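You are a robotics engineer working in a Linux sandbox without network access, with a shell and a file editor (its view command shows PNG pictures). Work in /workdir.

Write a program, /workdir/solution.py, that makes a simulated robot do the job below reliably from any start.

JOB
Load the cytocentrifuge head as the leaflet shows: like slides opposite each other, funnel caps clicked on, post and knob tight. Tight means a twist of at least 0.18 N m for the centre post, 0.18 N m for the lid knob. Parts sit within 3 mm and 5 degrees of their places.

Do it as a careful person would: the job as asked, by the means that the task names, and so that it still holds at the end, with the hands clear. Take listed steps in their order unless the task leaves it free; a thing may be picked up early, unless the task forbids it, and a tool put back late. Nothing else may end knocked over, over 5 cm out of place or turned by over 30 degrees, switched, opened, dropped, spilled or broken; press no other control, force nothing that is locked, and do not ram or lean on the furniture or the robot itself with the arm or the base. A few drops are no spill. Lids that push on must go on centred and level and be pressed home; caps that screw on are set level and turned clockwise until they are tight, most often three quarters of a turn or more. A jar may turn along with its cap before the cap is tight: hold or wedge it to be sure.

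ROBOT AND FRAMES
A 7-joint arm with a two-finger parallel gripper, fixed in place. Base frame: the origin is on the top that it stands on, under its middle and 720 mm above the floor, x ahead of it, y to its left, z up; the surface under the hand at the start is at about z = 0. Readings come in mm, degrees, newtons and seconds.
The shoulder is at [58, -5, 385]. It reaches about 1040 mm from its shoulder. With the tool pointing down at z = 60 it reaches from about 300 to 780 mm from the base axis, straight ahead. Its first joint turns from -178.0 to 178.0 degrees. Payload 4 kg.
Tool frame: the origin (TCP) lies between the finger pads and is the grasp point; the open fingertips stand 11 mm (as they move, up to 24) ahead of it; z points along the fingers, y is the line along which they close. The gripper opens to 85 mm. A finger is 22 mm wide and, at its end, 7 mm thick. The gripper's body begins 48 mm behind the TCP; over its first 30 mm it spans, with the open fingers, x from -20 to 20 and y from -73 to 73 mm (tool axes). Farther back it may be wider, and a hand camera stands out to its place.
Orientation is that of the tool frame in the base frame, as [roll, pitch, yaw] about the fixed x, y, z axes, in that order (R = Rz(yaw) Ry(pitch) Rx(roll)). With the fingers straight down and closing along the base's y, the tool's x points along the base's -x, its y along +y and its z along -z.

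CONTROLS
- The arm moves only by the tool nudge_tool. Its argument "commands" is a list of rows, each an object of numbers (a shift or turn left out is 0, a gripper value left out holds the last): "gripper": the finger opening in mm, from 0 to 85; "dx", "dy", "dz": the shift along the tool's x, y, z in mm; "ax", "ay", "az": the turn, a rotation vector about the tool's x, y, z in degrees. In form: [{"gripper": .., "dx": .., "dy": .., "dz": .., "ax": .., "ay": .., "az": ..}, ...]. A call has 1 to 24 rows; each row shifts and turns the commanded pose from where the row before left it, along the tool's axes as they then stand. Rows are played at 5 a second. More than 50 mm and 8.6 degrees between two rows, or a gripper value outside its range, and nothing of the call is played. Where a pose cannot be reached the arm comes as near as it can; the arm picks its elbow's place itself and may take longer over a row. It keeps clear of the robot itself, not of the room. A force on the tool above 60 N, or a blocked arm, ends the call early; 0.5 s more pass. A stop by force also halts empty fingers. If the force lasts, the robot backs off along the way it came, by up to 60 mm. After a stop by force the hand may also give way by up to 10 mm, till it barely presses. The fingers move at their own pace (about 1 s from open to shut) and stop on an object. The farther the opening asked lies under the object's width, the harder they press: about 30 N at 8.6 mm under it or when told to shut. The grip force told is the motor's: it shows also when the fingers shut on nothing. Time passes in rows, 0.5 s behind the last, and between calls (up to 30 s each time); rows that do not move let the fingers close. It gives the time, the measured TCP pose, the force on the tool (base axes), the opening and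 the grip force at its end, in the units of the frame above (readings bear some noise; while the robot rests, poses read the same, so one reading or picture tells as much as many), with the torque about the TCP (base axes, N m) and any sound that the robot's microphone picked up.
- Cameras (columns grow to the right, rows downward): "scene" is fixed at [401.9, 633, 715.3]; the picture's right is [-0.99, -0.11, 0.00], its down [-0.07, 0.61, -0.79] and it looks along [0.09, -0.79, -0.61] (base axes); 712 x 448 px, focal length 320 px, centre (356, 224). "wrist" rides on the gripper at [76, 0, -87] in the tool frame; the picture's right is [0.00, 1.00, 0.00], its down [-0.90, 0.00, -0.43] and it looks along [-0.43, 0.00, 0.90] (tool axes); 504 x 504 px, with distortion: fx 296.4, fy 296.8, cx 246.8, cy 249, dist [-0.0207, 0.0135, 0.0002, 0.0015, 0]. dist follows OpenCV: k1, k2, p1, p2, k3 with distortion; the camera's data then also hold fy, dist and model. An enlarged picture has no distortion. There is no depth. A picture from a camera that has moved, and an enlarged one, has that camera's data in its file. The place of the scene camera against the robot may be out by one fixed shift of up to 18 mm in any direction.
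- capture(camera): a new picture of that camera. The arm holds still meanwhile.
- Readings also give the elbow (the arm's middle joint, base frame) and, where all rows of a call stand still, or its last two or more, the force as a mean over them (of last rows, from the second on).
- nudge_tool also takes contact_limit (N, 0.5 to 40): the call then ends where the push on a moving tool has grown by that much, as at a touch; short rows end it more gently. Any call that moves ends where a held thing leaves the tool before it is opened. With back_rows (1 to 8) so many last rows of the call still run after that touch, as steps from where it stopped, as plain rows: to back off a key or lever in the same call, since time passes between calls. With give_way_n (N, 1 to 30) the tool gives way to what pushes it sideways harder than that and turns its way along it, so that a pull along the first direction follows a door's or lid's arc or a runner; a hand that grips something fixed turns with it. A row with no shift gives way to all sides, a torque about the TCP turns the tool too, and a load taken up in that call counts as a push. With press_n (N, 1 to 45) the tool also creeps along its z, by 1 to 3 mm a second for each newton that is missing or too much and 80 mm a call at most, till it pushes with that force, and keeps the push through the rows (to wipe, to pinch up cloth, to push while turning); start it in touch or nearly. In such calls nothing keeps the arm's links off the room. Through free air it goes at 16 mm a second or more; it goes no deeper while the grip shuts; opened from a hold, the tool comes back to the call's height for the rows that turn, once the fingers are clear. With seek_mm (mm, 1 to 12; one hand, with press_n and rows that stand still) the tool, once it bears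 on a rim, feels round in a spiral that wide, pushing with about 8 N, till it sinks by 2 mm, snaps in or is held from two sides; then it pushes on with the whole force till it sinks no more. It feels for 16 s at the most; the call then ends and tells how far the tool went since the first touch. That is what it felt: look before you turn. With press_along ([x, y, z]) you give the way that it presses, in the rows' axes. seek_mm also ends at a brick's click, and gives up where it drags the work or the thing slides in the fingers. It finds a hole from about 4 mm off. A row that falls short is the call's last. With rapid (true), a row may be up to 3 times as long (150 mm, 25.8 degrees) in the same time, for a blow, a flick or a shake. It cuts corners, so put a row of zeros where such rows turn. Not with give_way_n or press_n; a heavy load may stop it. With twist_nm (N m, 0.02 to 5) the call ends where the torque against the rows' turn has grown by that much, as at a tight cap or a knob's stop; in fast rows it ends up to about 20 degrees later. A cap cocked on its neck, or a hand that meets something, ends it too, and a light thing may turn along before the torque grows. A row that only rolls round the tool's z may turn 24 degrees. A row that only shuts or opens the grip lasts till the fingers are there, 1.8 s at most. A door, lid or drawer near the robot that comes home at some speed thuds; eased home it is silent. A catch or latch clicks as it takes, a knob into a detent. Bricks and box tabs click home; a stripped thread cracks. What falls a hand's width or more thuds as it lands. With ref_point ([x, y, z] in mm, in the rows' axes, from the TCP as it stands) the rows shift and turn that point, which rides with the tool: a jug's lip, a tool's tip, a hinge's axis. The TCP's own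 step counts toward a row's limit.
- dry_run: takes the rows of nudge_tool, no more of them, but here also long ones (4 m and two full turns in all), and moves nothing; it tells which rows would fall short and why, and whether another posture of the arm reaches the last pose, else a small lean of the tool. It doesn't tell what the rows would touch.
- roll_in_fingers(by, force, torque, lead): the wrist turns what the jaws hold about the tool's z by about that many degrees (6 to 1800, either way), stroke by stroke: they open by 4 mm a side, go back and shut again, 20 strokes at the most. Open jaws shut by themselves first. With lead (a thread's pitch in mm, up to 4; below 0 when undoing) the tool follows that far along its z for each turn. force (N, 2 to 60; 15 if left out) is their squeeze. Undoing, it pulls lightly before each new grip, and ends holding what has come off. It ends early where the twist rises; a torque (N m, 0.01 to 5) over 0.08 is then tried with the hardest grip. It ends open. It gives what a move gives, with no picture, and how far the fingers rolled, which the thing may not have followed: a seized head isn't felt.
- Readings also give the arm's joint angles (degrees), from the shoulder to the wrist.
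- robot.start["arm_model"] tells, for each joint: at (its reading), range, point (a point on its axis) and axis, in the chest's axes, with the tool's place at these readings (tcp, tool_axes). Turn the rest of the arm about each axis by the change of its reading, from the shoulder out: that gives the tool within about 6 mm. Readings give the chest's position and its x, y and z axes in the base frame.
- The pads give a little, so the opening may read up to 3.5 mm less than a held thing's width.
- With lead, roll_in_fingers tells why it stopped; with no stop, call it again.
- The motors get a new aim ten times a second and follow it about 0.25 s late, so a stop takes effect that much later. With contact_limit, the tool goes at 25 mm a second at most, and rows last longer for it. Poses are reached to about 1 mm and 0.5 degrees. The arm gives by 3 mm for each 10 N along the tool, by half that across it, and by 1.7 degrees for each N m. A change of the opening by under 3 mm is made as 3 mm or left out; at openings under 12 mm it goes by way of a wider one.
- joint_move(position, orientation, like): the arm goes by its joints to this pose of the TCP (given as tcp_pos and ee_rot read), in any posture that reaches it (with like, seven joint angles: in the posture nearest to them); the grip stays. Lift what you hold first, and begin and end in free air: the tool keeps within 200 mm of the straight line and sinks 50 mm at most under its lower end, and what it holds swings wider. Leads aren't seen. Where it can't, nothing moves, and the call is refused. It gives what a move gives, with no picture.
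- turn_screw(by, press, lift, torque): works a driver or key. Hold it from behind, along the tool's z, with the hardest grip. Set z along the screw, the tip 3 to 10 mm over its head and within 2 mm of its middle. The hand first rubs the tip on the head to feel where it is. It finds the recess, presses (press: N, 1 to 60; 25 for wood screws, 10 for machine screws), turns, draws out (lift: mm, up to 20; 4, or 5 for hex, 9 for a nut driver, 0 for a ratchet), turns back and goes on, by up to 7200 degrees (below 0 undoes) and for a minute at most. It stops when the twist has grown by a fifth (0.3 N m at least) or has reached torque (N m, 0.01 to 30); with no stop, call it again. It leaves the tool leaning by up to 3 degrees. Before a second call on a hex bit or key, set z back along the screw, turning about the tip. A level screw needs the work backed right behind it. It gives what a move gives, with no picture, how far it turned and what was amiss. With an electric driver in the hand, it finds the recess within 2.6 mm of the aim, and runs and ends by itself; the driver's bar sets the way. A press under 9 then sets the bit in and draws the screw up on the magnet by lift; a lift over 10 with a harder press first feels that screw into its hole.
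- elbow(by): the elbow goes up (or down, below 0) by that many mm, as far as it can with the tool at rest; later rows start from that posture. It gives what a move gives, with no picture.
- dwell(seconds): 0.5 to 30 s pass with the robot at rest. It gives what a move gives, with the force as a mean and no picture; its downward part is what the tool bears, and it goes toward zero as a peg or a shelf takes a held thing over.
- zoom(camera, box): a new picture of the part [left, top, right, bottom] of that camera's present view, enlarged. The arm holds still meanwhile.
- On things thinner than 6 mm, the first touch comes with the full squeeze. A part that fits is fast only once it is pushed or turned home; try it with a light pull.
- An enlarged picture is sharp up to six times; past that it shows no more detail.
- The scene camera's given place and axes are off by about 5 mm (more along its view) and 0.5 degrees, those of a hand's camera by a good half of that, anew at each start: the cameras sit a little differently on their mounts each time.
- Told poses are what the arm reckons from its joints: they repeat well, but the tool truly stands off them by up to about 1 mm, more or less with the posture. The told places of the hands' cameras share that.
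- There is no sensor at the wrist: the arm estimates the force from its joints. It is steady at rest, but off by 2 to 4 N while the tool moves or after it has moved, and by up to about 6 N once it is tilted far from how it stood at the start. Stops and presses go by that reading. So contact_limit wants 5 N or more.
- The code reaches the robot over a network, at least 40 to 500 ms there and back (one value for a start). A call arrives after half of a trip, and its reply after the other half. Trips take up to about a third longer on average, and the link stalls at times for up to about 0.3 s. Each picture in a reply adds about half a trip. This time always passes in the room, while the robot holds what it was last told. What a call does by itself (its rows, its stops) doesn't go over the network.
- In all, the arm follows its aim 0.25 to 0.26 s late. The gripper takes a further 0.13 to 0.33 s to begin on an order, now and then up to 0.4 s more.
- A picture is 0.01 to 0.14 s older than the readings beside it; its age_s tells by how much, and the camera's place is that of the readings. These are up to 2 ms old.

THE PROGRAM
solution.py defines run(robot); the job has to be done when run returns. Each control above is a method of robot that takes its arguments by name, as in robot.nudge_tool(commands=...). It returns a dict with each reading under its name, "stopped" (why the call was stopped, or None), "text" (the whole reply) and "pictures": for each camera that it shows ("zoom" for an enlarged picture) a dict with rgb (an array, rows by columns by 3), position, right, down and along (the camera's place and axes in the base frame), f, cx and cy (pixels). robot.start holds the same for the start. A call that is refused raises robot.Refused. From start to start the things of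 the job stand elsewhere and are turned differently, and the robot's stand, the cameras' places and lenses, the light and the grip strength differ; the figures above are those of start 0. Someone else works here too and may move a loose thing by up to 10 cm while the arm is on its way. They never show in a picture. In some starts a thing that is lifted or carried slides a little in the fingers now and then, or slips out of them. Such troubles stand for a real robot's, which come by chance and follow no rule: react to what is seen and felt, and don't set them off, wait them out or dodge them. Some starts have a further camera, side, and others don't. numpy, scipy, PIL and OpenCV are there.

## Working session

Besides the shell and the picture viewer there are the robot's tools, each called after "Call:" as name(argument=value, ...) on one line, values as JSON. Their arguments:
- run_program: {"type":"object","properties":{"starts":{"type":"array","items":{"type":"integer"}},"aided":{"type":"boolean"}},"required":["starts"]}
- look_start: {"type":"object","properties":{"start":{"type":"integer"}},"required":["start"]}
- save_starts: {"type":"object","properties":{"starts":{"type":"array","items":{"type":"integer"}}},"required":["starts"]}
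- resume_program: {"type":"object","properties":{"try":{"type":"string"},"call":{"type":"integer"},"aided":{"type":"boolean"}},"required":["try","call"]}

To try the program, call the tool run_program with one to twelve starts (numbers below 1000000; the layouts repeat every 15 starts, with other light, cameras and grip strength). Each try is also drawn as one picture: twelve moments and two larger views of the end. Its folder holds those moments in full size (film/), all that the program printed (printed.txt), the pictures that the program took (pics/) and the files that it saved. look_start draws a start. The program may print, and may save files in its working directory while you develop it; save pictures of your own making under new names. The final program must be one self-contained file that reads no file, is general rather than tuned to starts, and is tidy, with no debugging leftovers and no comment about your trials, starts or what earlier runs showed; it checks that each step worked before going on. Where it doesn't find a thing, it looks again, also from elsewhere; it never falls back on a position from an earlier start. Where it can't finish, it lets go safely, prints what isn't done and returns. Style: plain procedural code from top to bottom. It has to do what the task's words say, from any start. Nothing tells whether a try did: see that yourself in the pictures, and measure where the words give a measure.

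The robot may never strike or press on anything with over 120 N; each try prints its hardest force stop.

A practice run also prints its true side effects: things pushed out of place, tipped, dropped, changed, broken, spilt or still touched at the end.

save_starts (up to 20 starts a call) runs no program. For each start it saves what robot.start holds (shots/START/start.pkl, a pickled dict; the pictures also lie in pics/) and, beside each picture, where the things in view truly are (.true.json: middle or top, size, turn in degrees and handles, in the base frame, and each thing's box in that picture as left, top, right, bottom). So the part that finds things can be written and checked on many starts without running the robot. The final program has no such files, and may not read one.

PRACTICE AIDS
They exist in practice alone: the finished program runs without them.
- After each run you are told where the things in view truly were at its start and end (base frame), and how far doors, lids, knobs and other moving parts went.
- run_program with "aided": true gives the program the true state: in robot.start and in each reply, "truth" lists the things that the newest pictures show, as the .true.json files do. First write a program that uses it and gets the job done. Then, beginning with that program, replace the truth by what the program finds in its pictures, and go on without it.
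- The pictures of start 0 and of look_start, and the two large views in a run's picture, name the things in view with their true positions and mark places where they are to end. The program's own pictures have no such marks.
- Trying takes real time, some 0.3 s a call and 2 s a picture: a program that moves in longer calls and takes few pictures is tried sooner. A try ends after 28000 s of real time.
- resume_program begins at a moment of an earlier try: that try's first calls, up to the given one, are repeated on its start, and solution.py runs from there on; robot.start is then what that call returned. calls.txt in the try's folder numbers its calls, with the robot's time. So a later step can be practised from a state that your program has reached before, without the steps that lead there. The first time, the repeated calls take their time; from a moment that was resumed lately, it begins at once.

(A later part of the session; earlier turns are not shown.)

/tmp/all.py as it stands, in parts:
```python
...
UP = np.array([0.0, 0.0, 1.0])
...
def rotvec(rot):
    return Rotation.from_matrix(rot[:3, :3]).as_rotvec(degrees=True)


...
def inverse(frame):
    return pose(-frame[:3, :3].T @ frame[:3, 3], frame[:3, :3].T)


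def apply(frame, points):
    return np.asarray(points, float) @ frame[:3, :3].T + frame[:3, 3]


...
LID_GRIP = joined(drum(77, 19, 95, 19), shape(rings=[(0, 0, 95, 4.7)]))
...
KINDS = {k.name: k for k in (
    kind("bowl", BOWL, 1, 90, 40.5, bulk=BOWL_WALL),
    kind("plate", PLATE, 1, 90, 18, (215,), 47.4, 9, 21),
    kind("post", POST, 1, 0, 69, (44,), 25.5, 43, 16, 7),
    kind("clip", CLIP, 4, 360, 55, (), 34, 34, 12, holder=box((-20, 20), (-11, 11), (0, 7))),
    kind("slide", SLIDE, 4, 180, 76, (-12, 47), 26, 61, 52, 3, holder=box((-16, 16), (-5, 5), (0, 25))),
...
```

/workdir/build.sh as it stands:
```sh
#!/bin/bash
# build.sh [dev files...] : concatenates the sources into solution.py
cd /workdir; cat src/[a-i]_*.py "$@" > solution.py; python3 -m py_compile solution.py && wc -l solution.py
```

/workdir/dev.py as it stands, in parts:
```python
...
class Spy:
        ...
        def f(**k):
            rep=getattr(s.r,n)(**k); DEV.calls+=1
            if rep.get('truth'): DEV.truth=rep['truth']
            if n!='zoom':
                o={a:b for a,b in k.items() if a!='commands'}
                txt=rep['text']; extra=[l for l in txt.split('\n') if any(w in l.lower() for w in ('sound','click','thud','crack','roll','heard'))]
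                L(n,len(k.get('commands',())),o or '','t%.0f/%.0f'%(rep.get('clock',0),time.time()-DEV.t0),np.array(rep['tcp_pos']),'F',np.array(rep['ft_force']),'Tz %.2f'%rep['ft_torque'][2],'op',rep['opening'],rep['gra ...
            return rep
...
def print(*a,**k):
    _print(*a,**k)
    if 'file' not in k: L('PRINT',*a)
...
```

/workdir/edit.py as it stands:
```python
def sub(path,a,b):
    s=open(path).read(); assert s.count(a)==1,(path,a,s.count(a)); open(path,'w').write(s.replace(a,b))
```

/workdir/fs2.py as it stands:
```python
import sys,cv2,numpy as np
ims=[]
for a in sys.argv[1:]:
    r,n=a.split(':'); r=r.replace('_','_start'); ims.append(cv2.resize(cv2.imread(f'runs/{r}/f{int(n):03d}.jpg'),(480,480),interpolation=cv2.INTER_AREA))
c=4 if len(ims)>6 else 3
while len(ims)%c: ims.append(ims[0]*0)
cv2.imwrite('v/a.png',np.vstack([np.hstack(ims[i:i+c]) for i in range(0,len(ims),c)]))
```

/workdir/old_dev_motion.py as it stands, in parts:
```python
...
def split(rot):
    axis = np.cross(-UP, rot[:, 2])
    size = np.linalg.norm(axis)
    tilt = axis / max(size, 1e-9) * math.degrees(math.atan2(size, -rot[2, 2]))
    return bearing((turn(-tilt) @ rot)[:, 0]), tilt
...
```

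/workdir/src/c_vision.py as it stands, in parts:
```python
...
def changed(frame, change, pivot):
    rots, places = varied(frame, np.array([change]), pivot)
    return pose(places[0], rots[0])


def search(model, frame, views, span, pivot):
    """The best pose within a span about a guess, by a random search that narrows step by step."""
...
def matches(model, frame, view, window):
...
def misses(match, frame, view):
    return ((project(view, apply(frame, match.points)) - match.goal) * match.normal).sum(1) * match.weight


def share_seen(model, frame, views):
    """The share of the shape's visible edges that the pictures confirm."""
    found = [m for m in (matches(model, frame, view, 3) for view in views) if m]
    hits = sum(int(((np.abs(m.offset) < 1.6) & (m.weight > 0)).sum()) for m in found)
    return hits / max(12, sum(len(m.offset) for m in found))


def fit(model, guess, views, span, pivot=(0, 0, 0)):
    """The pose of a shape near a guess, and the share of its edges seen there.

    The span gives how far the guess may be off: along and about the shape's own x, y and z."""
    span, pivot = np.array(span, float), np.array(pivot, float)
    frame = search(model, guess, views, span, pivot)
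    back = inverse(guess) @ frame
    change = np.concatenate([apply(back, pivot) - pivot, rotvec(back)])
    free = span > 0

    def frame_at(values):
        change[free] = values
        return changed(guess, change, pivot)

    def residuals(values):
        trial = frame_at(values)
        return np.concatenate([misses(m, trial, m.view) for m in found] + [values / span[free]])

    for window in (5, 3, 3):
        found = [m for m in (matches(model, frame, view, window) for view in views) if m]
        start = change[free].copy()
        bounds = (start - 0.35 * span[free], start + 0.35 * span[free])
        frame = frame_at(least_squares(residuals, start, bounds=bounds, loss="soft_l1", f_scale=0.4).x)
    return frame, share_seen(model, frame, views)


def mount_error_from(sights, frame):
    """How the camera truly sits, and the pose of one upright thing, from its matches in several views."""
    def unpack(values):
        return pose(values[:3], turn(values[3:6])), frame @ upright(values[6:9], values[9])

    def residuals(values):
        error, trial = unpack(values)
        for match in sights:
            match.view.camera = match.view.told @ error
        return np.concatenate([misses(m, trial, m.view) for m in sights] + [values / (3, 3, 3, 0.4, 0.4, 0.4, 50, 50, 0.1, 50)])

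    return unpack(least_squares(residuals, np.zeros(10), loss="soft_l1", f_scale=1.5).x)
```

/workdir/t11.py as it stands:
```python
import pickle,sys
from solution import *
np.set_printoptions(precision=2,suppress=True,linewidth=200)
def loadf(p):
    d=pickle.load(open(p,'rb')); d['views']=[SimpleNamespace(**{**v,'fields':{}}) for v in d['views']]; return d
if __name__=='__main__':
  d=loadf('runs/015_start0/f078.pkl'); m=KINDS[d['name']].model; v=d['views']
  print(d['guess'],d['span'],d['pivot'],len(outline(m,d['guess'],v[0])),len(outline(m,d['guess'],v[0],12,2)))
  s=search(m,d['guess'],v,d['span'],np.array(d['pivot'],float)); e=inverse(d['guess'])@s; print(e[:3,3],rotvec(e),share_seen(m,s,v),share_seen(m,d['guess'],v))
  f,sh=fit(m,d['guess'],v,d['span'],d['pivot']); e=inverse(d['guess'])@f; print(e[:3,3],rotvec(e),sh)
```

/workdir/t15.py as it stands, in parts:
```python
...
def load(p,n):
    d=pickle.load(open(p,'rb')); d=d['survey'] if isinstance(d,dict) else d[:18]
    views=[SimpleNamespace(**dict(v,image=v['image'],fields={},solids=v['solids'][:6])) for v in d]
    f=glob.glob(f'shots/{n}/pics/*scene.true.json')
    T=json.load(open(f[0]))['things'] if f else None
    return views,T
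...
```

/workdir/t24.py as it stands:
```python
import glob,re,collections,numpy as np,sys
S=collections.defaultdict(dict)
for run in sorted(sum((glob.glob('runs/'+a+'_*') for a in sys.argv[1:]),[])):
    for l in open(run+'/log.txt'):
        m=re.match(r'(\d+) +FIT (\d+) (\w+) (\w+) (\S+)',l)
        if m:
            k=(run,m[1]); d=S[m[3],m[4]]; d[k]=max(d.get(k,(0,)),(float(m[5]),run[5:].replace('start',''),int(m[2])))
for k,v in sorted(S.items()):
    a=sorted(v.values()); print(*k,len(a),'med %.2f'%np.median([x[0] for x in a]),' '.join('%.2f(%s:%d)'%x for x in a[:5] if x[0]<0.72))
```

```bash
cd /workdir && ./build.sh && cat > t29.py <<'E'
from t11 import *
import glob,re
for R in sorted(glob.glob(f'runs/{sys.argv[1]}_start*')):
    L=open(R+'/log.txt').read().split('\n'); out={}
    print(R,[l for l in L if 'mount' in l][0][3:])
    for i,l in enumerate(L):
        if 'TAKE' not in l: continue
        ns=[]
        for m in L[i+1:]:
            if 'measure_hold' in m: ns.append(int(m.split()[2]))
            elif ns or 'TAKE' in m: break
        if not ns: continue
        a=pickle.load(open(R+'/f%03d.pkl'%ns[0],'rb')); b=pickle.load(open(R+'/f%03d.pkl'%ns[-1],'rb')) if a['name']=='funnel' else a
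        p=a['pivot']; d=apply(b['frame'],p)-apply(a['guess'],p); eye=a['views'][0]['camera'][:3,3]
        ray=apply(a['guess'],p)-eye; ray/=np.linalg.norm(ray); y=a['tool'][:3,1]; h=np.cross(y,UP); h/=np.linalg.norm(h)
        t=(d@h)/(ray@h); r=d-t*ray
        out.setdefault(a['name'],[]).append('%+.1f(%+.1f %+.1f)'%(t,r@y,r[2]))
    for k,v in out.items(): print('   ',k.ljust(7),' '.join(v))
E
python3 t29.py 025
```

```text
1410 solution.py
runs/025_start30 mount [-2.3 -0.4  0.8] [ 0.2 -0.1  0.1]
    plate   -0.9(-0.3 -0.7)
    post    +0.5(-0.3 +0.3)
    clip    +0.1(-0.9 +0.3) +0.6(+0.2 -3.0) +0.3(+0.5 +0.7) -0.3(-0.5 -0.0)
    slide   +0.6(+0.2 +0.1) +1.1(-0.3 +0.5) +0.9(+0.2 -0.1) +1.5(-0.3 -0.2)
    funnel  -0.1(+0.4 -0.1) -1.3(+0.1 +1.1) -0.3(+0.5 +0.4) +0.3(-0.1 -0.0) -0.8(-0.0 -0.5)
    cap     -0.1(-0.2 +0.6) -0.0(+0.1 -0.1) -0.9(-0.3 -3.4) -0.0(-0.6 +0.2)
    lid     -1.5(+0.2 -1.3)
    knob    -0.4(-0.3 +0.5)
runs/025_start31 mount [-1.8 -0.1 -4.7] [0.1 0.1 0. ]
    plate   -0.3(-1.0 +0.4)
    post    -0.2(-0.3 -0.3)
    clip    -0.3(-0.1 +0.6) -0.5(+0.3 -0.2) -0.6(-0.7 +0.0) +0.1(-0.4 -2.6)
    slide   +0.4(-0.3 +0.6) +0.2(+0.7 +0.3) -0.0(-0.0 -3.7) +0.7(+0.2 -0.2)
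    funnel  +0.1(+0.5 +0.4) +0.8(+0.0 +0.8) +1.0(-0.2 +0.3) -1.1(-0.1 +0.6) +0.8(-0.7 +1.2) -0.5(+0.1 +0.6)
    cap     +0.1(-0.7 +0.6) -0.1(-0.4 +0.0) -0.8(+0.0 +1.2) -0.2(-0.5 -0.1)
    lid     -1.8(-0.2 -0.9)
    knob    -0.1(+0.2 +0.3)
runs/025_start32 mount [-1.2  2.2  0.8] [ 0.2 -0.1  0.3]
    plate   -0.1(+0.4 -0.4)
    post    +0.9(-0.1 -0.0)
    clip    -0.7(-0.6 -0.4) -0.5(-0.1 -0.6) +0.0(+0.2 -0.2) -0.3(-0.2 -0.2)
    slide   +1.6(+0.2 +0.6) +1.6(+0.2 +0.0) +1.3(-0.2 +0.3) +1.4(-0.1 +0.3)
    funnel  +0.8(-0.7 +0.2) +0.2(+0.3 +0.3) +0.6(-1.1 +1.4) +0.1(+1.0 +0.2) +0.3(-0.4 +0.7)
    cap     +0.3(-1.2 +0.8) -0.2(-0.1 -0.0) -0.1(-0.4 +0.2) +0.2(-0.4 +0.5)
    lid     -1.0(-0.1 -0.5)
    knob    -0.0(-0.3 -0.3)
runs/025_start33 mount [ 1.3 -3.2  5.3] [ 0.4 -0.3  0.1]
    plate   +0.0(+0.3 -0.4)
    post    +0.5(-0.4 -0.4)
    clip    +0.9(+0.8 +0.1) +0.6(+0.0 -0.0) +0.1(+0.8 -1.0) +0.3(-0.2 -0.3)
    slide   -0.2(+0.4 +0.2) +0.0(+0.8 -4.6) -0.0(+0.7 -3.3) +0.2(-0.1 -0.7)
    funnel  +1.2(+0.8 -0.0) +0.2(+0.1 +1.9) +1.6(+0.8 -0.2) +1.1(+0.0 +0.2) +2.2(+0.1 +0.0) +2.2(+0.5 -0.0) +2.3(+0.1 -0.1) +2.6(-0.3 +0.4)
runs/025_start35 mount [-0.4  1.8 -3.7] [ 0.2  0.  -0.2]
    plate   -0.2(+0.2 +0.1)
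    post    +1.1(+0.2 +0.0)
    clip    +0.1(-0.2 -0.5) +0.9(+0.3 +0.9) +0.1(-0.1 +0.1) +0.1(-0.1 -0.2)
    slide   +1.1(+0.3 +0.0) +0.8(-0.2 -0.6) +1.0(-0.4 +0.7) +0.3(+0.5 +0.2)
    funnel  +0.5(+0.1 +1.0) +1.0(-1.1 +1.8) -0.1(+0.0 +0.5) +0.3(-1.0 -0.0) -0.4(-0.4 +0.7)
    cap     -0.1(+0.0 +0.1) -0.2(-0.1 +0.0) +1.3(-0.3 +1.4) +0.1(+0.4 -0.0)
    lid     +0.3(+0.2 +0.2)
    knob    -1.2(+0.8 -1.1)
runs/025_start37 mount [-2.  -1.6 -3. ] [-0. -0.  0.]
    plate   -0.3(-0.2 -0.2)
    post    +1.5(-0.5 +0.4)
    clip    -0.6(+0.5 -0.6) -0.0(+0.5 +0.5) +0.5(-0.1 +0.2) +0.2(-0.3 +0.3)
    slide   +1.3(+0.1 -0.0) +1.2(+0.3 +0.5) +0.8(-0.0 +0.3) +1.2(-0.5 +0.1)
    funnel  +0.7(-0.0 +1.2) +0.0(-0.2 +0.7) +2.0(-0.3 +0.2) -0.4(+0.6 -0.0) +1.1(-0.5 -0.1) -0.1(+0.4 +1.0)
    cap     +0.9(-0.5 +0.5) +0.4(+0.7 -0.2) +0.0(+0.5 +0.3) +0.5(+1.3 +0.1)
    lid     -0.3(+0.3 -0.2)
    knob    -0.1(+0.6 -0.4)
runs/025_start39 mount [0.6 1.2 0.8] [ 0.1 -0.2  0.1]
    plate   +1.2(+1.4 +1.2)
    post    +4.8(+0.4 +0.4)
    clip    -0.5(+0.3 +0.2) +0.3(+0.7 +0.6) +0.8(-0.3 +0.8) -0.5(+0.3 -0.4)
    slide   +1.6(+0.2 +0.7) +1.0(+0.2 +0.0) +1.6(-0.3 +1.4) +0.7(+0.5 +0.1)
    funnel  +0.2(-0.3 +0.8) -0.9(+1.1 +0.1) -0.3(-0.3 +0.2) +0.3(+0.3 +0.1) -0.6(-0.4 +0.2)
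    cap     +0.1(+0.9 +0.2) -0.5(-0.4 -0.0) -0.1(+0.3 -0.0) -0.0(+0.7 +0.1)
    lid     -0.8(+0.0 -0.5)
    knob    -0.5(-0.0 -0.1)
runs/025_start41  mount [ 5.5  2.4 -6.5] [ 0.  -0.1 -0.3]
    plate   +1.4(+0.7 +1.6)
    post    -0.7(+0.1 -0.3)
    clip    -0.7(+0.5 -0.4) -0.7(+0.2 -0.2) -0.2(-0.2 -0.2) +0.2(+0.4 +0.2)
    slide   +0.6(+0.2 -0.1) +1.0(-0.6 +0.2) +1.2(+0.4 +0.0) +1.4(+0.2 +0.3)
    funnel  +0.1(-0.5 +0.5) -1.0(+0.9 -0.0) +2.4(-0.5 +0.1) +0.2(+0.3 +1.0) +0.8(+0.1 +0.7) -0.5(+0.2 +0.3)
    cap     -1.7(+0.9 -1.0) -0.3(-0.0 +0.1) +0.2(+0.7 +0.8) -0.0(-0.4 +0.2)
    lid     -0.9(+1.3 -0.6)
    knob    -1.2(-0.1 -0.9)
runs/025_start43  mount [-2.3  2.1 -1.9] [ 0.2  0.1 -0.9]
    plate   -0.5(+0.1 +0.5)
    post    +1.8(+0.3 +0.8)
    clip    -0.3(-0.2 -0.2) +1.3(+0.0 +1.2) +1.1(+0.4 +0.3) +0.1(+0.4 +0.1)
    slide   +1.8(+0.3 +0.6) +2.6(+0.2 +1.6) +1.7(-0.2 +0.4) +0.6(+0.0 +0.7)
    funnel  +1.2(-0.9 -0.0) +0.6(+0.3 -0.1) -0.3(-0.2 -0.2) +1.8(+0.2 -0.2) -0.4(-0.0 -0.3)
    cap     +1.0(+0.5 +0.4) -0.1(-0.0 -0.6) +0.2(-0.0 +0.0) +0.9(+0.1 +0.7)
    lid     -0.3(+0.3 -0.7)
    knob    -0.1(+0.1 +0.4)
runs/025_start44 mount [ 1.1  0.8 -2.5] [ 0.2 -0.1 -0.1]
    plate   -0.7(+0.7 -0.3)
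    post    -0.4(+0.2 +0.4)
    clip    -1.1(-0.0 -0.4) +0.0(-0.1 +0.4) +0.7(-0.8 +0.9) +0.7(+0.0 +0.7)
    slide   +1.0(+0.4 +0.5) +1.6(-0.7 +0.6) +1.6(+0.5 +1.1) +0.6(-0.6 +0.2)
    funnel  -0.0(-0.6 +0.2) -0.4(-0.2 +0.1) -0.5(-0.1 +0.3) -1.0(-1.3 +0.3) -0.5(-0.1 +0.3)
    cap     -0.3(+1.0 -0.3) -1.1(+0.3 -0.7) -0.6(+0.7 -0.2) +0.2(+0.2 +0.5)
    lid     -1.6(+0.9 -0.8)
    knob    -0.5(-0.2 -0.0)
```

```bash
cd /workdir && for s in 39 41 37; do echo == $s; grep -B7 -A1 -E "PRINT the (fingers did not|cap is not)" runs/025_start$s/log.txt | cut -c1-200; grep -E "THINGS" runs/025_start$s/log.txt | grep -oE "^[0-9]+|cap[^;]*;" | tr '\n' ' '; echo; done; echo == 43; grep -E "THINGS|PRINT|FIT.*post" runs/025_start43/log.txt | cut -c1-330 | head -20
```

```text
== 39
382 nudge_tool 17  t906/1873 [ 530.2 -294.2   84.4] F [-0.7  0.1  1.2] Tz 0.35 op 46.0 0.0 J [-17  57  27  84 -31  47  16] 
383   FIT 133 measure_loose cap 0.97 d [-0.4 -1.3  0. ] [0. 0. 0.] at [ 530.4 -294.9    4. ] y6.0 tilt0.0
383 TAKE cap (-45, 0, 0)
384 nudge_tool 5 {'contact_limit': 12} t910/1880 [ 529.8 -295.5   28.8] F [-1.4  0.1  1.5] Tz 0.55 op 46.0 0.0 J [-18  63  25  83 -34  42  18] 
385 nudge_tool 3  t912/1882 [ 529.8 -295.5   28.7] F [-1.3  0.1  1.5] Tz 0.55 op 0.0 27.2 J [-18  63  25  83 -34  42  18] 
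386 nudge_tool 3  t914/1885 [ 529.8 -295.5   28.7] F [-1.4 -0.1  1.5] Tz 0.55 op 36.7 0.0 J [-18  63  25  83 -34  42  18] 
387 nudge_tool 4  t915/1887 [ 529.4 -295.9   84. ] F [-1.1  0.3 -0.3] Tz 0.12 op 36.7 0.1 J [-17  57  27  84 -32  47  16] 
387 PRINT the fingers did not close on the cap
388 nudge_tool 13  t918/1891 [ 619.6 -349.7  335.7] F [-1.9  0.3  0.5] Tz 0.21 op 36.7 0.1 J [-14  38  32  74 -27  52  18] 
50 cap[ 569. -252.] y0 1.00; cap[ 608. -210.] y-6 1.00; cap[ 646. -168.] y-6 0.98; cap[ 531. -294.] y6 0.97; 418 cap[ 589. -239.] y0 1.00; 
== 41
465 nudge_tool 15  t1101/2157 [ 662.8 -204.5   83.3] F [-2.1  0.9  0.4] Tz 0.18 op 45.9 0.1 J [-17  64   4  61  -4  56   0] 
466   FIT 149 measure_loose cap 0.92 d [ 0.1 -0.4  0. ] [0. 0. 0.] at [ 662.7 -205.5    4. ] y-6.0 tilt0.0
466 TAKE cap (-15, 0, 0)
467 nudge_tool 5 {'contact_limit': 12} t1105/2165 [ 662.1 -205.5   28.5] F [ 0.3 -0.6  0.3] Tz 0.14 op 45.9 0.0 J [-18  69   3  60  -4  51   0] 
468 nudge_tool 3  t1107/2167 [ 662.2 -205.5   28.1] F [-1.1  0.7  1.6] Tz 0.12 op 0.0 26.6 J [-18  69   3  60  -4  51   0] 
469 nudge_tool 3  t1109/2170 [ 662.2 -205.4   28.1] F [-0.5  1.   1.9] Tz 0.14 op 36.9 0.1 J [-18  69   3  60  -4  51   0] 
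470 nudge_tool 4  t1110/2173 [ 662.2 -205.5   83. ] F [-2.   1.6  0.3] Tz 0.03 op 36.9 0.0 J [-18  64   4  61  -4  56   0] 
470 PRINT the fingers did not close on the cap
471 nudge_tool 14  t1114/2178 [ 619.5 -349.   335.8] F [0.3 2.2 0.7] Tz -0.12 op 36.9 0.0 J [-28  36   6  74  -5  49   3] 
145 cap[ 628. -250.] y-6 1.00; cap[ 697. -160.] y0 1.00; cap[ 663. -205.] y-6 1.00; cap[ 732. -115.] y6 1.00; 499 cap[ 710. -164.] y-6 1.00; cap[ 628. -251.] y0 0.83; 
== 37
400 nudge_tool 2  t929/1923 [594.8 -44.7 117.2] F [-3.   0.7  9.5] Tz 0.00 op 0.0 22.0 J [-15  52 -17  86  20  45  35] 
401 nudge_tool 2  t930/1928 [595.1 -44.7 117. ] F [-5.7 -0.9 13.7] Tz -0.01 op 0.0 22.2 J [-15  52 -17  86  20  45  35] 
402 nudge_tool 2  t931/1933 [595.5 -45.1 115.7] F [-8.4 -1.8 16.4] Tz -0.03 op 0.0 22.2 J [-15  52 -17  86  20  45  35]  heard: snap
403 nudge_tool 6  t932/1938 [594.8 -45.  163. ] F [-0.8  0.4 -2.7] Tz -0.12 op 0.0 25.0 J [-16  48 -19  85  18  51  36] 
404   FIT 140 stands_in cap 0.87 d [ 0.6 -0.1  0.4] [0. 0. 0.] at [594.9 -43.7  81.9] y75.1 tilt0.0
405 nudge_tool 17  t938/1947 [ 593.9 -292.6   82.2] F [-1.6 -0.1 -1.5] Tz -0.10 op 46.0 0.1 J [-28  60   1  70  -2  50  -6] 
406   FIT 141 measure_loose cap 0.41 d [-9.5  6.5  0. ] [0. 0. 0.] at [ 586.1 -285.3    4. ] y-6.0 tilt0.0
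406 PRINT the cap is not where it was
407 nudge_tool 13  t941/1952 [ 619.4 -350.   334.6] F [-1.   0.7 -0.7] Tz -0.05 op 46.0 0.1 J [-33  36  -1  73   0  49   0] 
57 cap[ 672. -208.] y6 1.00; cap[ 710. -166.] y-6 1.00; cap[ 595. -293.] y-6 0.97; cap[ 633. -251.] y0 0.97; 435 cap[ 636. -321.] y-6 1.00; 
== 43
42   FIT 6 measure_loose post 0.82 d [0.4 0.8 0. ] [0. 0. 0.] at [162.2 157.5   4. ] y6.0 tilt0.0
44   FIT 7 measure_loose post 0.61 d [ 0.3 -0.7  0. ] [0. 0. 0.] at [162.5 156.9   4. ] y6.0 tilt0.0
100   FIT 31 measure_loose post 0.37 d [ 7.6 -3.2  0. ] [0. 0. 0.] at [192.  184.4   4. ] y-6.0 tilt0.0
102   FIT 32 measure_loose post 0.30 d [-5.3 -9.8  0. ] [0. 0. 0.] at [178.4 179.1   4. ] y-6.0 tilt0.0
104   FIT 33 measure_loose post 0.31 d [-10.8   7.5   0. ] [0. 0. 0.] at [166.3 161.3   4. ] y-6.0 tilt0.0
106   FIT 34 measure_loose post 0.57 d [-7.7 -7.   0. ] [0. 0. 0.] at [167.9 146.5   4. ] y-6.0 tilt0.0
106 THINGS plate[303.  85.] y44 0.78; knob[231. 223.] y6 0.94; cap[ 568. -242.] y6 0.86; cap[ 654. -168.] y6 0.83; cap[ 697. -131.] y6 0.83; cap[ 611. -205.] y6 0.79; lid[ 722. -314.] y0 0.74; funnel[757. -93.] y131 0.85; funnel[ 803. -146.] y131 0.76; funnel[ 848. -200.] y131 0.76; funnel[ 894. -253.] y131 0.74; slide[291. 282.
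121 PRINT a post is not to be found
150   FIT 39 measure_loose post 0.83 d [-0.6  0.1  0. ] [0. 0. 0.] at [162.3 157.3   4. ] y6.0 tilt0.0
152   FIT 40 measure_loose post 0.67 d [-0.1 -0.7  0. ] [0. 0. 0.] at [162.3 156.7   4. ] y6.0 tilt0.0
182 THINGS post[162. 157.] y6 0.68; knob[231. 223.] y-6 0.93; cap[ 568. -242.] y6 0.86; cap[ 655. -168.] y6 0.86; cap[ 697. -132.] y0 0.83; cap[ 611. -206.] y-6 0.82; lid[ 722. -314.] y-6 0.69; funnel[757. -93.] y131 0.78; funnel[ 848. -200.] y131 0.76; funnel[ 893. -253.] y131 0.74; funnel[ 802. -147.] y131 0.61; slide[340. 232
184   FIT 69 measure_loose post 0.87 d [0.2 0.5 0. ] [0. 0. 0.] at [162.5 157.2   4. ] y6.0 tilt0.0
192   FIT 71 measure_hold post 0.68 d [-1.2 -0.7 -0.4] [0. 0. 0.] at [525.6 -30.3  91.9] y-11.6 tilt0.3
192   FIT 72 measure_hold post 0.76 d [-1.1 -0.5 -0.3] [0.5 0.2 0. ] at [525.7 -30.2  92.1] y-11.6 tilt0.4
197   FIT 74 stands_in post 0.82 d [1.9 0.3 1. ] [0. 0. 0.] at [528.4 -29.3  39.7] y-11.2 tilt0.0
199   FIT 75 inspect post 0.82 d [-0.4 -0.2  3.5] [0. 0. 0.] at [527.8 -29.   40. ] y-11.1 tilt0.0
206   FIT 76 stands_in post 0.81 d [-0.4  0.2  1.1] [0. 0. 0.] at [527.7 -30.2  37. ] y-116.4 tilt0.0
530   FIT 193 insert post 0.85 d [-0.1 -0.7 -0. ] [0. 0. 0.] at [528.  -29.8  36.5] y-11.3 tilt0.0
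545   FIT 198 insert post 0.81 d [-0.1  0.6 -0. ] [0. 0. 0.] at [528.  -29.1  36.5] y-11.3 tilt0.0
560 PRINT the head is loaded
```

```bash
cd /workdir && python3 fs2.py 025_43:6 025_43:7 025_43:69 025_43:71 025_43:74 025_43:34; python3 t24.py 025
```

```text
calibrate bowl 52 med 0.95 0.32(025_32:1)
head_stands_still bowl 10 med 0.96 
head_stands_still plate 192 med 0.86 0.71(025_43:119)
insert clip 82 med 0.91 0.53(025_31:100) 0.55(025_31:104) 0.59(025_31:122) 0.60(025_31:135) 0.63(025_35:109)
insert funnel 40 med 0.94 
insert plate 50 med 0.94 
insert post 18 med 0.85 
inspect knob 9 med 0.91 
inspect post 10 med 0.93 
measure_hold cap 40 med 0.89 
measure_hold clip 40 med 0.84 
measure_hold funnel 76 med 0.90 
measure_hold knob 9 med 0.86 
measure_hold lid 9 med 0.94 
measure_hold plate 10 med 0.92 
measure_hold post 10 med 0.86 
measure_hold slide 40 med 0.88 
measure_loose cap 51 med 0.92 0.41(025_37:141)
measure_loose clip 67 med 0.91 0.35(025_43:65) 0.39(025_31:22) 0.45(025_41:31) 0.47(025_43:63) 0.50(025_31:25)
measure_loose funnel 176 med 0.66 0.36(025_33:432) 0.38(025_33:208) 0.38(025_33:232) 0.40(025_33:349) 0.41(025_33:270)
measure_loose knob 9 med 0.96 
measure_loose lid 25 med 0.86 
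measure_loose plate 20 med 0.90 
measure_loose post 34 med 0.85 0.30(025_43:32) 0.31(025_43:33) 0.37(025_43:31) 0.57(025_43:34) 0.61(025_43:7)
measure_loose slide 61 med 1.00 0.00(025_41:23) 0.00(025_41:24) 0.22(025_41:21) 0.33(025_41:22) 0.39(025_41:19)
stands_in cap 74 med 0.87 0.62(025_31:169) 0.67(025_31:167)
stands_in clip 40 med 0.90 
stands_in funnel 39 med 0.93 
stands_in knob 18 med 0.86 
stands_in lid 9 med 0.97 
stands_in plate 10 med 0.90 
stands_in post 20 med 0.90 
stands_in slide 40 med 1.00 
```

View /workdir/v/a.png

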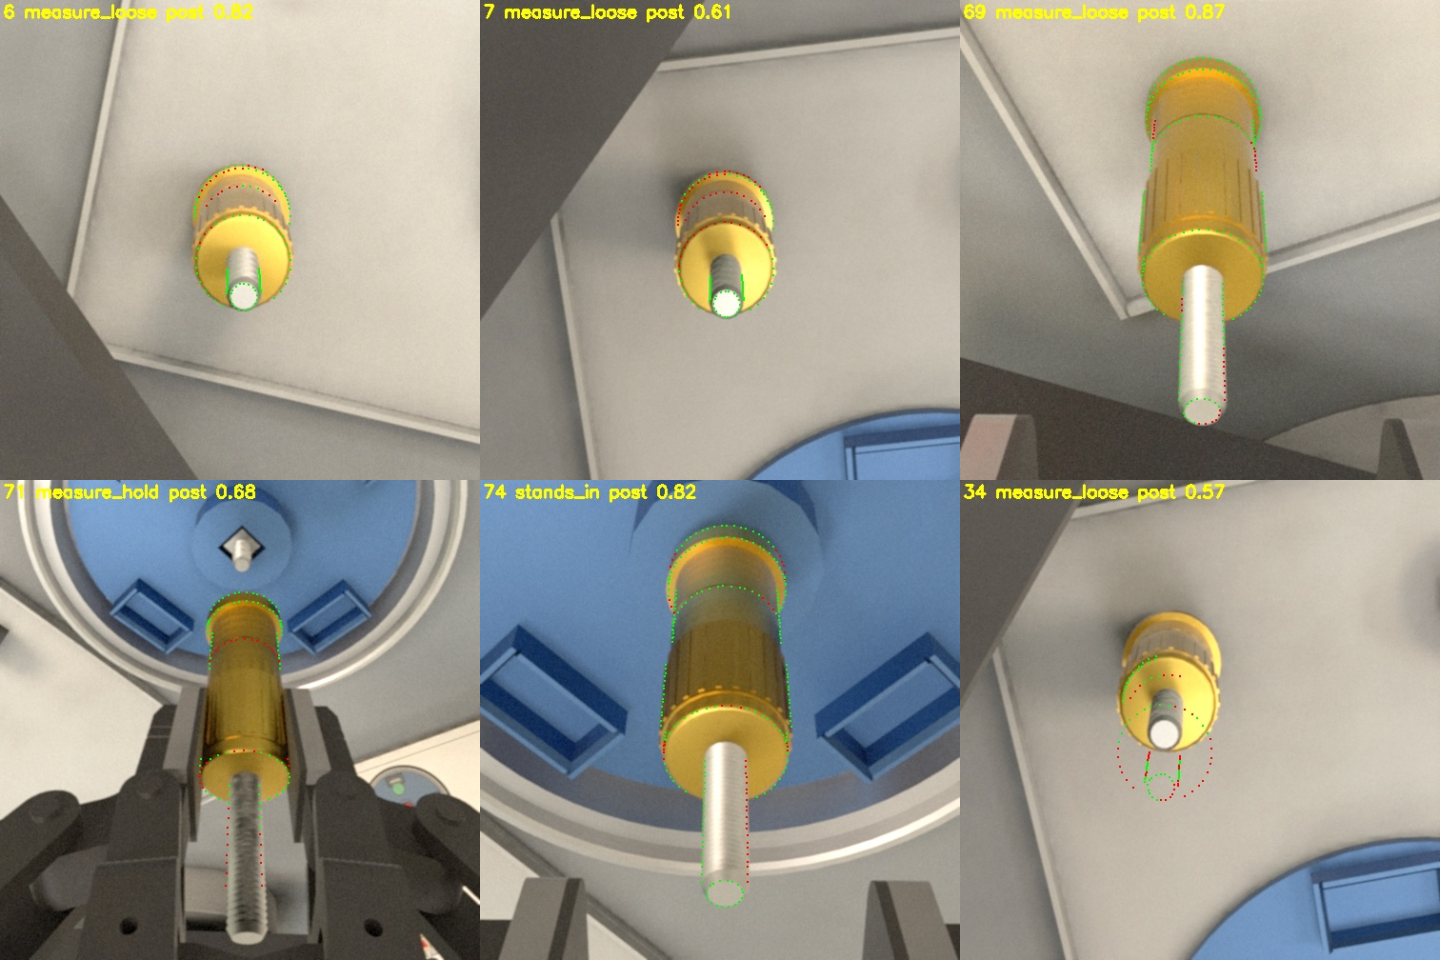

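```bash
cd /workdir && python3 fs2.py 025_31:100 025_31:104 025_31:122 025_31:135 025_35:109 025_31:169; grep -E "FIT (9[7-9]|10[0-9]|122|135|169) " runs/025_start31/log.txt
```

```text
259   FIT 97 head_stands_still plate 0.88 d [-0.7 -0.5  0.3] [0.  0.  0.1] at [556.3  -8.4  12.3] y-40.1 tilt0.0
261   FIT 98 measure_hold funnel 0.85 d [-0.4 -0.7 -0.2] [-0.  -0.   0.4] at [608.7 -52.3 110.1] y-130.3 tilt0.3
261   FIT 99 measure_hold funnel 0.89 d [-0.2 -0.1  0.2] [-0.3  0.4 -0.2] at [608.7 -52.  110.4] y-130.5 tilt0.6
261   FIT 100 insert clip 0.53 d [ 1.5 -0.4  0. ] [ 0.   0.  -0.3] at [609.2 -55.   18. ] y-130.8 tilt0.0
263   FIT 101 head_stands_still plate 0.89 d [-0.6 -0.4  0.3] [0.  0.  0.1] at [556.5  -8.3  12.3] y-40.2 tilt0.0
265   FIT 102 measure_hold funnel 0.89 d [0.2 0.2 0. ] [-0.   0.  -0.1] at [609.5 -52.8 110.3] y-130.6 tilt0.1
265   FIT 103 measure_hold funnel 0.87 d [ 0.1 -0.   0.2] [-0.1 -0.1  0.2] at [609.4 -52.9 110.5] y-130.4 tilt0.1
265   FIT 104 insert clip 0.55 d [ 1.5 -0.3  0. ] [ 0.   0.  -0.3] at [609.3 -55.1  18. ] y-130.8 tilt0.0
267   FIT 105 head_stands_still plate 0.87 d [-0.7 -0.8  0.4] [0.  0.  0.1] at [556.1  -8.5  12.4] y-40.2 tilt0.0
269   FIT 106 measure_hold funnel 0.88 d [-0.3  0.2 -0.2] [0. 0. 0.] at [608.6 -53.  109.3] y-130.4 tilt0.1
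269   FIT 107 measure_hold funnel 0.88 d [-0.  0. -0.] [ 0.   0.1 -0.1] at [608.6 -52.9 109.3] y-130.5 tilt0.1
269   FIT 108 insert clip 0.92 d [-0.2 -0.2  0. ] [0.  0.  0.1] at [610.4 -53.9  18. ] y-130.4 tilt0.0
276   FIT 109 stands_in funnel 0.96 d [ 0.7 -0.3  0.1] [ 0.   0.  -0.3] at [608.1 -53.1  24.3] y-130.8 tilt0.0
300   FIT 122 insert clip 0.59 d [ 2.6 -0.3  0. ] [ 0.   0.  -0.5] at [504.4  38.3  18. ] y49.9 tilt0.0
332   FIT 135 insert clip 0.60 d [ 1.9 -0.4  0. ] [ 0.   0.  -0.3] at [509.9 -60.8  18. ] y139.5 tilt0.0
436   FIT 169 stands_in cap 0.62 d [-1.7  2.2  0.1] [0. 0. 0.] at [594.3 -39.7  88.8] y-10.4 tilt0.0
```

View /workdir/v/a.png

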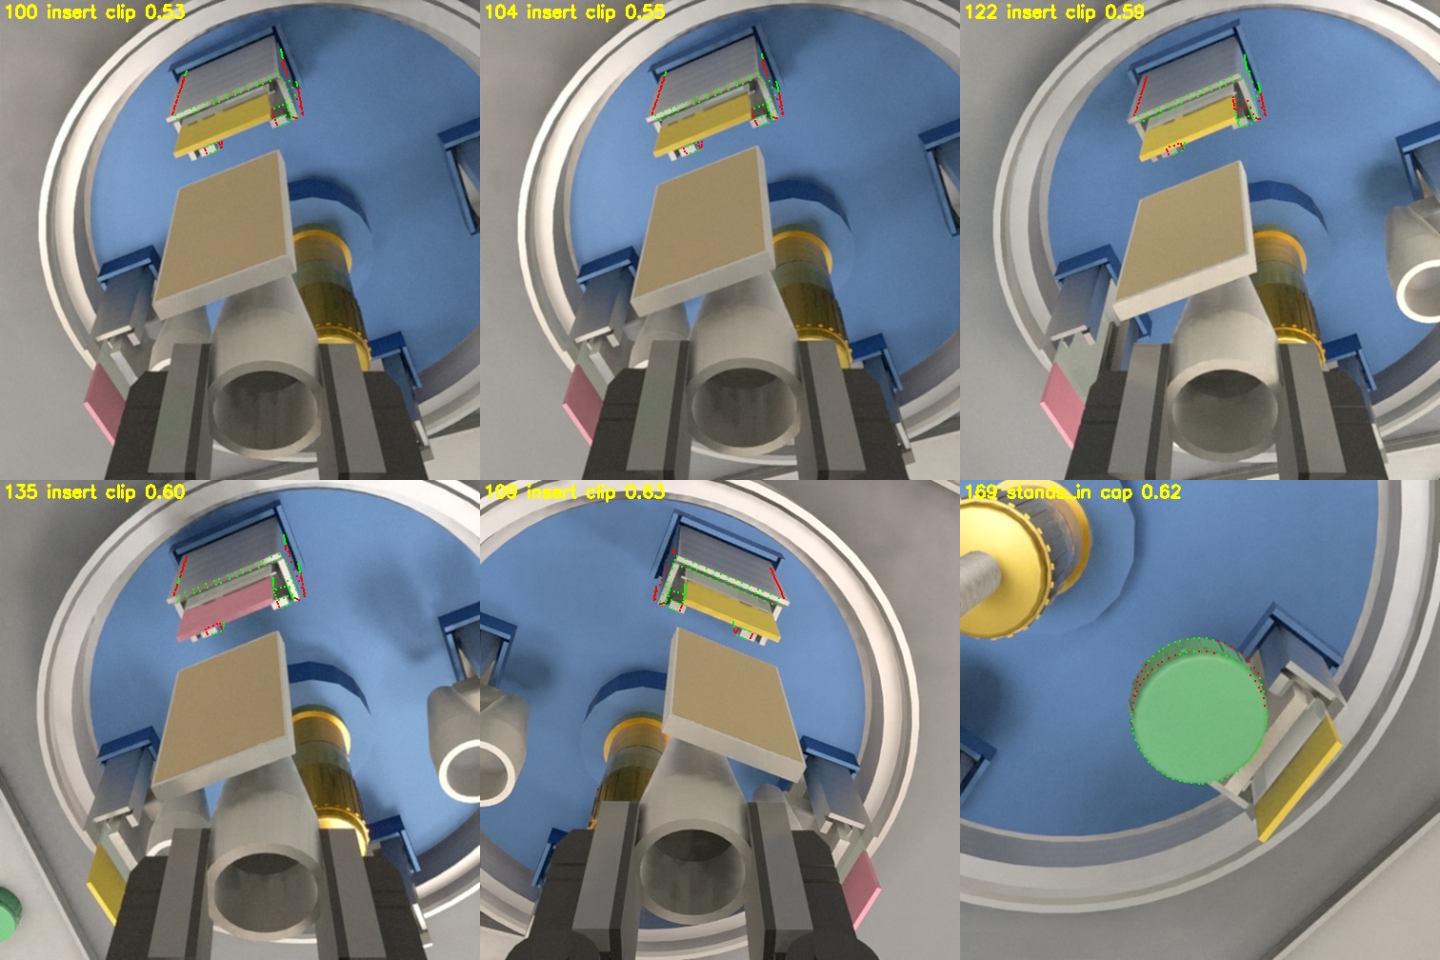

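```bash
cd /workdir && cp -r src src_v4 && python3 - <<'E'
from edit import sub
s=open('src/c_vision.py').read()
a=s.index('def fit(model, guess'); b=s.index('def mount_error_from')
new='''def refine(model, guess, frame, views, span, pivot):
    """Draws a pose near a guess onto the edges next to it; tells the share of the shape's edges seen there."""
    back = inverse(guess) @ frame
    change = np.concatenate([apply(back, pivot) - pivot, rotvec(back)])
    free = span > 0

    def frame_at(values):
        change[free] = values
        return changed(guess, change, pivot)

    def residuals(values):
        trial = frame_at(values)
        return np.concatenate([misses(m, trial, m.view) for m in found] + [values / span[free]])

    for window in (5, 3, 3):
        found = [m for m in (matches(model, frame, view, window) for view in views) if m]
        start = change[free].copy()
        bounds = (start - 0.35 * span[free], start + 0.35 * span[free])
        frame = frame_at(least_squares(residuals, start, bounds=bounds, loss="soft_l1", f_scale=0.4).x)
    return frame, share_seen(model, frame, views)


def fit(model, guess, views, span, pivot=(0, 0, 0)):
    """The pose of a shape near a guess, and the share of its edges seen there.

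    The span gives how far the guess may be off: along and about the shape's own x, y and z."""
    span, pivot = np.array(span, float), np.array(pivot, float)
    starts = (search(model, guess, views, span, pivot), guess)
    return max((refine(model, guess, start, views, span, pivot) for start in starts), key=lambda result: result[1])


'''
open('src/c_vision.py','w').write(s[:a]+new+s[b:])
E
./build.sh && cat > t30.py <<'E'
from t11 import *
import glob,time
cv2.setNumThreads(1)
n=0;t0=time.time()
for R in sorted(glob.glob('runs/025_start*'))[int(sys.argv[1])::2]:
    for p in sorted(glob.glob(R+'/f*.pkl'))[:215]:
        d=loadf(p)
        if d['who']=='calibrate': continue
        k=KINDS[d['name']]; m=k.resting if d['who']=='measure_loose' else LID_GRIP if (d['who'],d['name'])==('stands_in','lid') else k.model
        s0=share_seen(m,d['frame'],d['views']); f,s=refine(m,d['guess'],d['guess'],d['views'],np.array(d['span'],float),np.array(d['pivot'],float)); n+=1
        e=inverse(d['frame'])@f
        if s>s0 and s>0.56 and np.linalg.norm(apply(e,d['pivot'])-d['pivot'])>0.7:
            g=inverse(d['guess'])@f; print(p[5:],d['who'],d['name'],'%.2f -> %.2f'%(s0,s),'diff',e[:3,3],rotvec(e),'new d',g[:3,3],flush=True)
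print(n,time.time()-t0)
E
(OMP_NUM_THREADS=1 python3 t30.py 0 > o1.txt & OMP_NUM_THREADS=1 python3 t30.py 1 > o2.txt; wait); cat o1.txt o2.txt
```

```text
1415 solution.py
025_start30/f030.pkl measure_loose clip 0.46 -> 0.59 diff [ 0.15 -6.54  0.  ] [0.   0.   1.66] new d [-0.16  0.62  0.  ]
025_start30/f043.pkl measure_loose clip 0.43 -> 0.59 diff [ 0.13 -6.71  0.  ] [0.   0.   1.39] new d [-0.14  0.57  0.  ]
025_start32/f031.pkl measure_loose clip 0.45 -> 0.59 diff [ 0.06 -4.04  0.  ] [0.   0.   1.17] new d [-0.17  0.25  0.  ]
025_start35/f109.pkl insert clip 0.63 -> 0.89 diff [ 1.61 -0.02  0.  ] [ 0.    0.   -0.21] new d [-0.22  0.12 -0.  ]
025_start39/f010.pkl measure_loose clip 0.48 -> 0.67 diff [ 0.01 -2.01  0.  ] [0.  0.  1.8] new d [ 0.17 -0.07  0.  ]
025_start39/f012.pkl measure_loose clip 0.54 -> 0.60 diff [-0.01 -1.42  0.  ] [ 0.    0.   -5.76] new d [ 0.19 -0.09  0.  ]
025_start39/f026.pkl measure_loose clip 0.49 -> 0.61 diff [ 0.   -6.16  0.  ] [0.   0.   0.19] new d [0.68 0.11 0.  ]
025_start39/f130.pkl insert funnel 0.88 -> 0.90 diff [-1.41  0.08 -0.  ] [0.   0.   4.18] new d [ 0.63 -0.02  0.  ]
025_start43/f091.pkl measure_loose clip 0.41 -> 0.58 diff [-0.01 -6.82  0.  ] [0.   0.   0.52] new d [ 0.08 -0.21  0.  ]
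796 79.16513633728027
025_start31/f053.pkl measure_loose clip 0.39 -> 0.56 diff [ 0.07 -7.05  0.  ] [0.   0.   0.02] new d [-0.13  0.31  0.  ]
025_start31/f100.pkl insert clip 0.53 -> 0.93 diff [-1.54 -0.06  0.  ] [0.   0.   0.32] new d [-0.09 -0.47  0.  ]
025_start31/f104.pkl insert clip 0.55 -> 0.95 diff [-1.49 -0.05 -0.  ] [0.   0.   0.36] new d [-0.02 -0.35  0.  ]
025_start31/f114.pkl measure_hold funnel 0.89 -> 0.91 diff [0.46 1.69 0.58] [ 1.09 -0.08 -0.19] new d [ 0. -0. -0.]
025_start31/f122.pkl insert clip 0.59 -> 0.94 diff [-2.01 -0.03  0.  ] [0.  0.  0.7] new d [ 0.55 -0.27  0.  ]
025_start31/f135.pkl insert clip 0.60 -> 0.91 diff [-1.88 -0.03 -0.  ] [0.   0.   0.53] new d [ 0.01 -0.38  0.  ]
025_start33/f026.pkl measure_loose clip 0.52 -> 0.60 diff [-0.19 -2.62  0.  ] [ 0.    0.   -7.02] new d [ 0.3  -0.06  0.  ]
025_start33/f064.pkl head_stands_still plate 0.83 -> 0.84 diff [-0.04 -0.01  1.03] [0.   0.   0.02] new d [ 0.  0. -0.]
025_start33/f086.pkl head_stands_still plate 0.91 -> 0.92 diff [0.16 0.44 0.82] [0.   0.   0.04] new d [ 0.  0. -0.]
025_start37/f106.pkl insert clip 0.63 -> 0.94 diff [-1.89  0.    0.  ] [0.   0.   0.46] new d [ 0.09  0.02 -0.  ]
025_start41/f053.pkl measure_loose clip 0.53 -> 0.56 diff [ 0.13 -9.58  0.  ] [0.   0.   1.33] new d [0.42 0.25 0.  ]
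025_start41/f065.pkl measure_loose clip 0.48 -> 0.59 diff [ 0.04 -7.28  0.  ] [0.   0.   0.11] new d [0.25 0.43 0.  ]
025_start41/f112.pkl measure_hold funnel 0.95 -> 0.96 diff [1.   2.34 0.93] [ 0.82 -0.31  0.83] new d [ 0. -0. -0.]
025_start44/f026.pkl measure_loose clip 0.50 -> 0.62 diff [ 0.14 -6.71  0.  ] [0.   0.   1.83] new d [-0.01  0.42  0.  ]
025_start44/f044.pkl measure_loose clip 0.47 -> 0.62 diff [ 0.13 -7.69  0.  ] [0.   0.   1.24] new d [-0.02  0.99  0.  ]
865 79.08619976043701
```

```bash
cd /workdir && python3 - <<'E'
from edit import sub
sub('src/c_vision.py','''    def frame_at(values):
        change[free] = values
        return changed(guess, change, pivot)

    def residuals(values):
        trial = frame_at(values)
        return np.concatenate([misses(m, trial, m.view) for m in found] + [values / span[free]])

    for window in (5, 3, 3):
        found = [m for m in (matches(model, frame, view, window) for view in views) if m]
        start = change[free].copy()
        bounds = (start - 0.35 * span[free], start + 0.35 * span[free])
        frame = frame_at(least_squares(residuals, start, bounds=bounds, loss="soft_l1", f_scale=0.4).x)
''','''    def residuals(step):
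        values = change + step @ axes
        trial = changed(guess, values, pivot)
        return np.concatenate([misses(m, trial, m.view) for m in found] + [values[free] / span[free]])

    for window in (5, 3, 3):
        found = [m for m in (matches(model, frame, view, window) for view in views) if m]
        step = least_squares(residuals, np.zeros(len(axes)), bounds=(-0.35, 0.35), loss="soft_l1", f_scale=0.4).x
        change = change + step @ axes
        frame = changed(guess, change, pivot)
''')
sub('src/c_vision.py','''    free = span > 0

    def residuals(step)''','''    free = span > 0
    axes = np.diag(span)[free]

    def residuals(step)''')
E
./build.sh && (OMP_NUM_THREADS=1 python3 t30.py 0 > o1.txt & OMP_NUM_THREADS=1 python3 t30.py 1 > o2.txt; wait); cat o1.txt o2.txt | grep -v "measure_loose clip"; cat o1.txt o2.txt | grep "measure_loose clip" | awk '{print $6}' | sort | tail -3
```

```text
1413 solution.py
025_start30/f116.pkl measure_hold cap 0.92 -> 0.95 diff [1.43 0.13 1.5 ] [  1.16 -10.14   0.01] new d [0.54 0.26 1.19]
025_start32/f124.pkl measure_hold cap 0.85 -> 0.91 diff [ 0.47 -0.45  0.71] [-2.8  -2.75 -0.01] new d [-0.23  0.19 -0.24]
025_start32/f131.pkl measure_hold cap 0.86 -> 0.90 diff [ 0.85 -0.47  1.12] [-1.18 -5.45  0.13] new d [0.14 0.66 0.1 ]
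025_start32/f142.pkl measure_hold cap 0.82 -> 0.83 diff [-0.82  0.55 -0.79] [ 4.84  4.57 -0.08] new d [-0.36  0.9  -0.23]
025_start35/f109.pkl insert clip 0.63 -> 0.89 diff [ 1.61 -0.02  0.  ] [ 0.    0.   -0.21] new d [-0.22  0.12 -0.  ]
025_start35/f127.pkl measure_hold cap 0.72 -> 0.73 diff [ 0.76 -0.79  1.15] [0. 0. 0.] new d [ 0.29 -0.14  1.55]
025_start35/f135.pkl measure_hold cap 0.83 -> 0.86 diff [ 0.97 -0.22  0.98] [-1.62 -7.99  0.04] new d [ 0.3  -0.44  0.34]
025_start39/f130.pkl insert funnel 0.88 -> 0.90 diff [-1.41  0.08 -0.  ] [0.   0.   4.18] new d [ 0.63 -0.02  0.  ]
796 76.28469109535217
025_start31/f100.pkl insert clip 0.53 -> 0.93 diff [-1.54 -0.06 -0.  ] [0.   0.   0.32] new d [-0.09 -0.47  0.  ]
025_start31/f104.pkl insert clip 0.55 -> 0.95 diff [-1.49 -0.05 -0.  ] [0.   0.   0.36] new d [-0.02 -0.35  0.  ]
025_start31/f114.pkl measure_hold funnel 0.89 -> 0.98 diff [0.68 1.64 0.65] [ 0.87 -0.46  0.33] new d [ 0.23 -0.04  0.07]
025_start31/f122.pkl insert clip 0.59 -> 0.94 diff [-2.01 -0.03 -0.  ] [0.  0.  0.7] new d [ 0.55 -0.27  0.  ]
025_start31/f135.pkl insert clip 0.60 -> 0.91 diff [-1.88 -0.03  0.  ] [0.   0.   0.53] new d [ 0.01 -0.38  0.  ]
025_start33/f121.pkl measure_hold funnel 0.78 -> 0.82 diff [-0.96 -0.2  -0.15] [ 0.    0.   -0.09] new d [2.89 1.33 1.67]
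025_start33/f139.pkl measure_hold funnel 0.65 -> 0.67 diff [-1.56 -0.49 -1.35] [0.   0.   0.12] new d [1.42 1.22 1.51]
025_start33/f180.pkl measure_hold funnel 0.81 -> 0.82 diff [-0.63 -0.15 -0.35] [-0.    0.   -0.04] new d [1.59 0.91 0.73]
025_start33/f201.pkl measure_loose funnel 0.54 -> 0.64 diff [4.41 1.67 0.  ] [  0.     0.   -18.54] new d [0.43 0.32 0.  ]
025_start37/f095.pkl measure_hold funnel 0.89 -> 0.94 diff [1.01 2.46 0.93] [ 0.87 -0.43  1.72] new d [-0.22 -0.02 -0.04]
025_start37/f106.pkl insert clip 0.63 -> 0.94 diff [-1.89  0.    0.  ] [0.   0.   0.46] new d [ 0.09  0.02 -0.  ]
025_start41/f112.pkl measure_hold funnel 0.95 -> 0.99 diff [1.29 2.41 0.93] [ 0.87 -0.79  1.21] new d [0.29 0.06 0.  ]
025_start41/f138.pkl measure_hold cap 0.81 -> 0.92 diff [ 1.04 -0.38  1.11] [-2.93 -8.09 -0.01] new d [ 1.09 -1.3   0.74]
025_start44/f124.pkl measure_hold cap 0.79 -> 0.82 diff [ 0.77 -0.66  1.18] [-3.54 -3.55 -0.06] new d [-0.31 -0.6   0.05]
865 77.00221991539001
0.62
0.62
0.67
```

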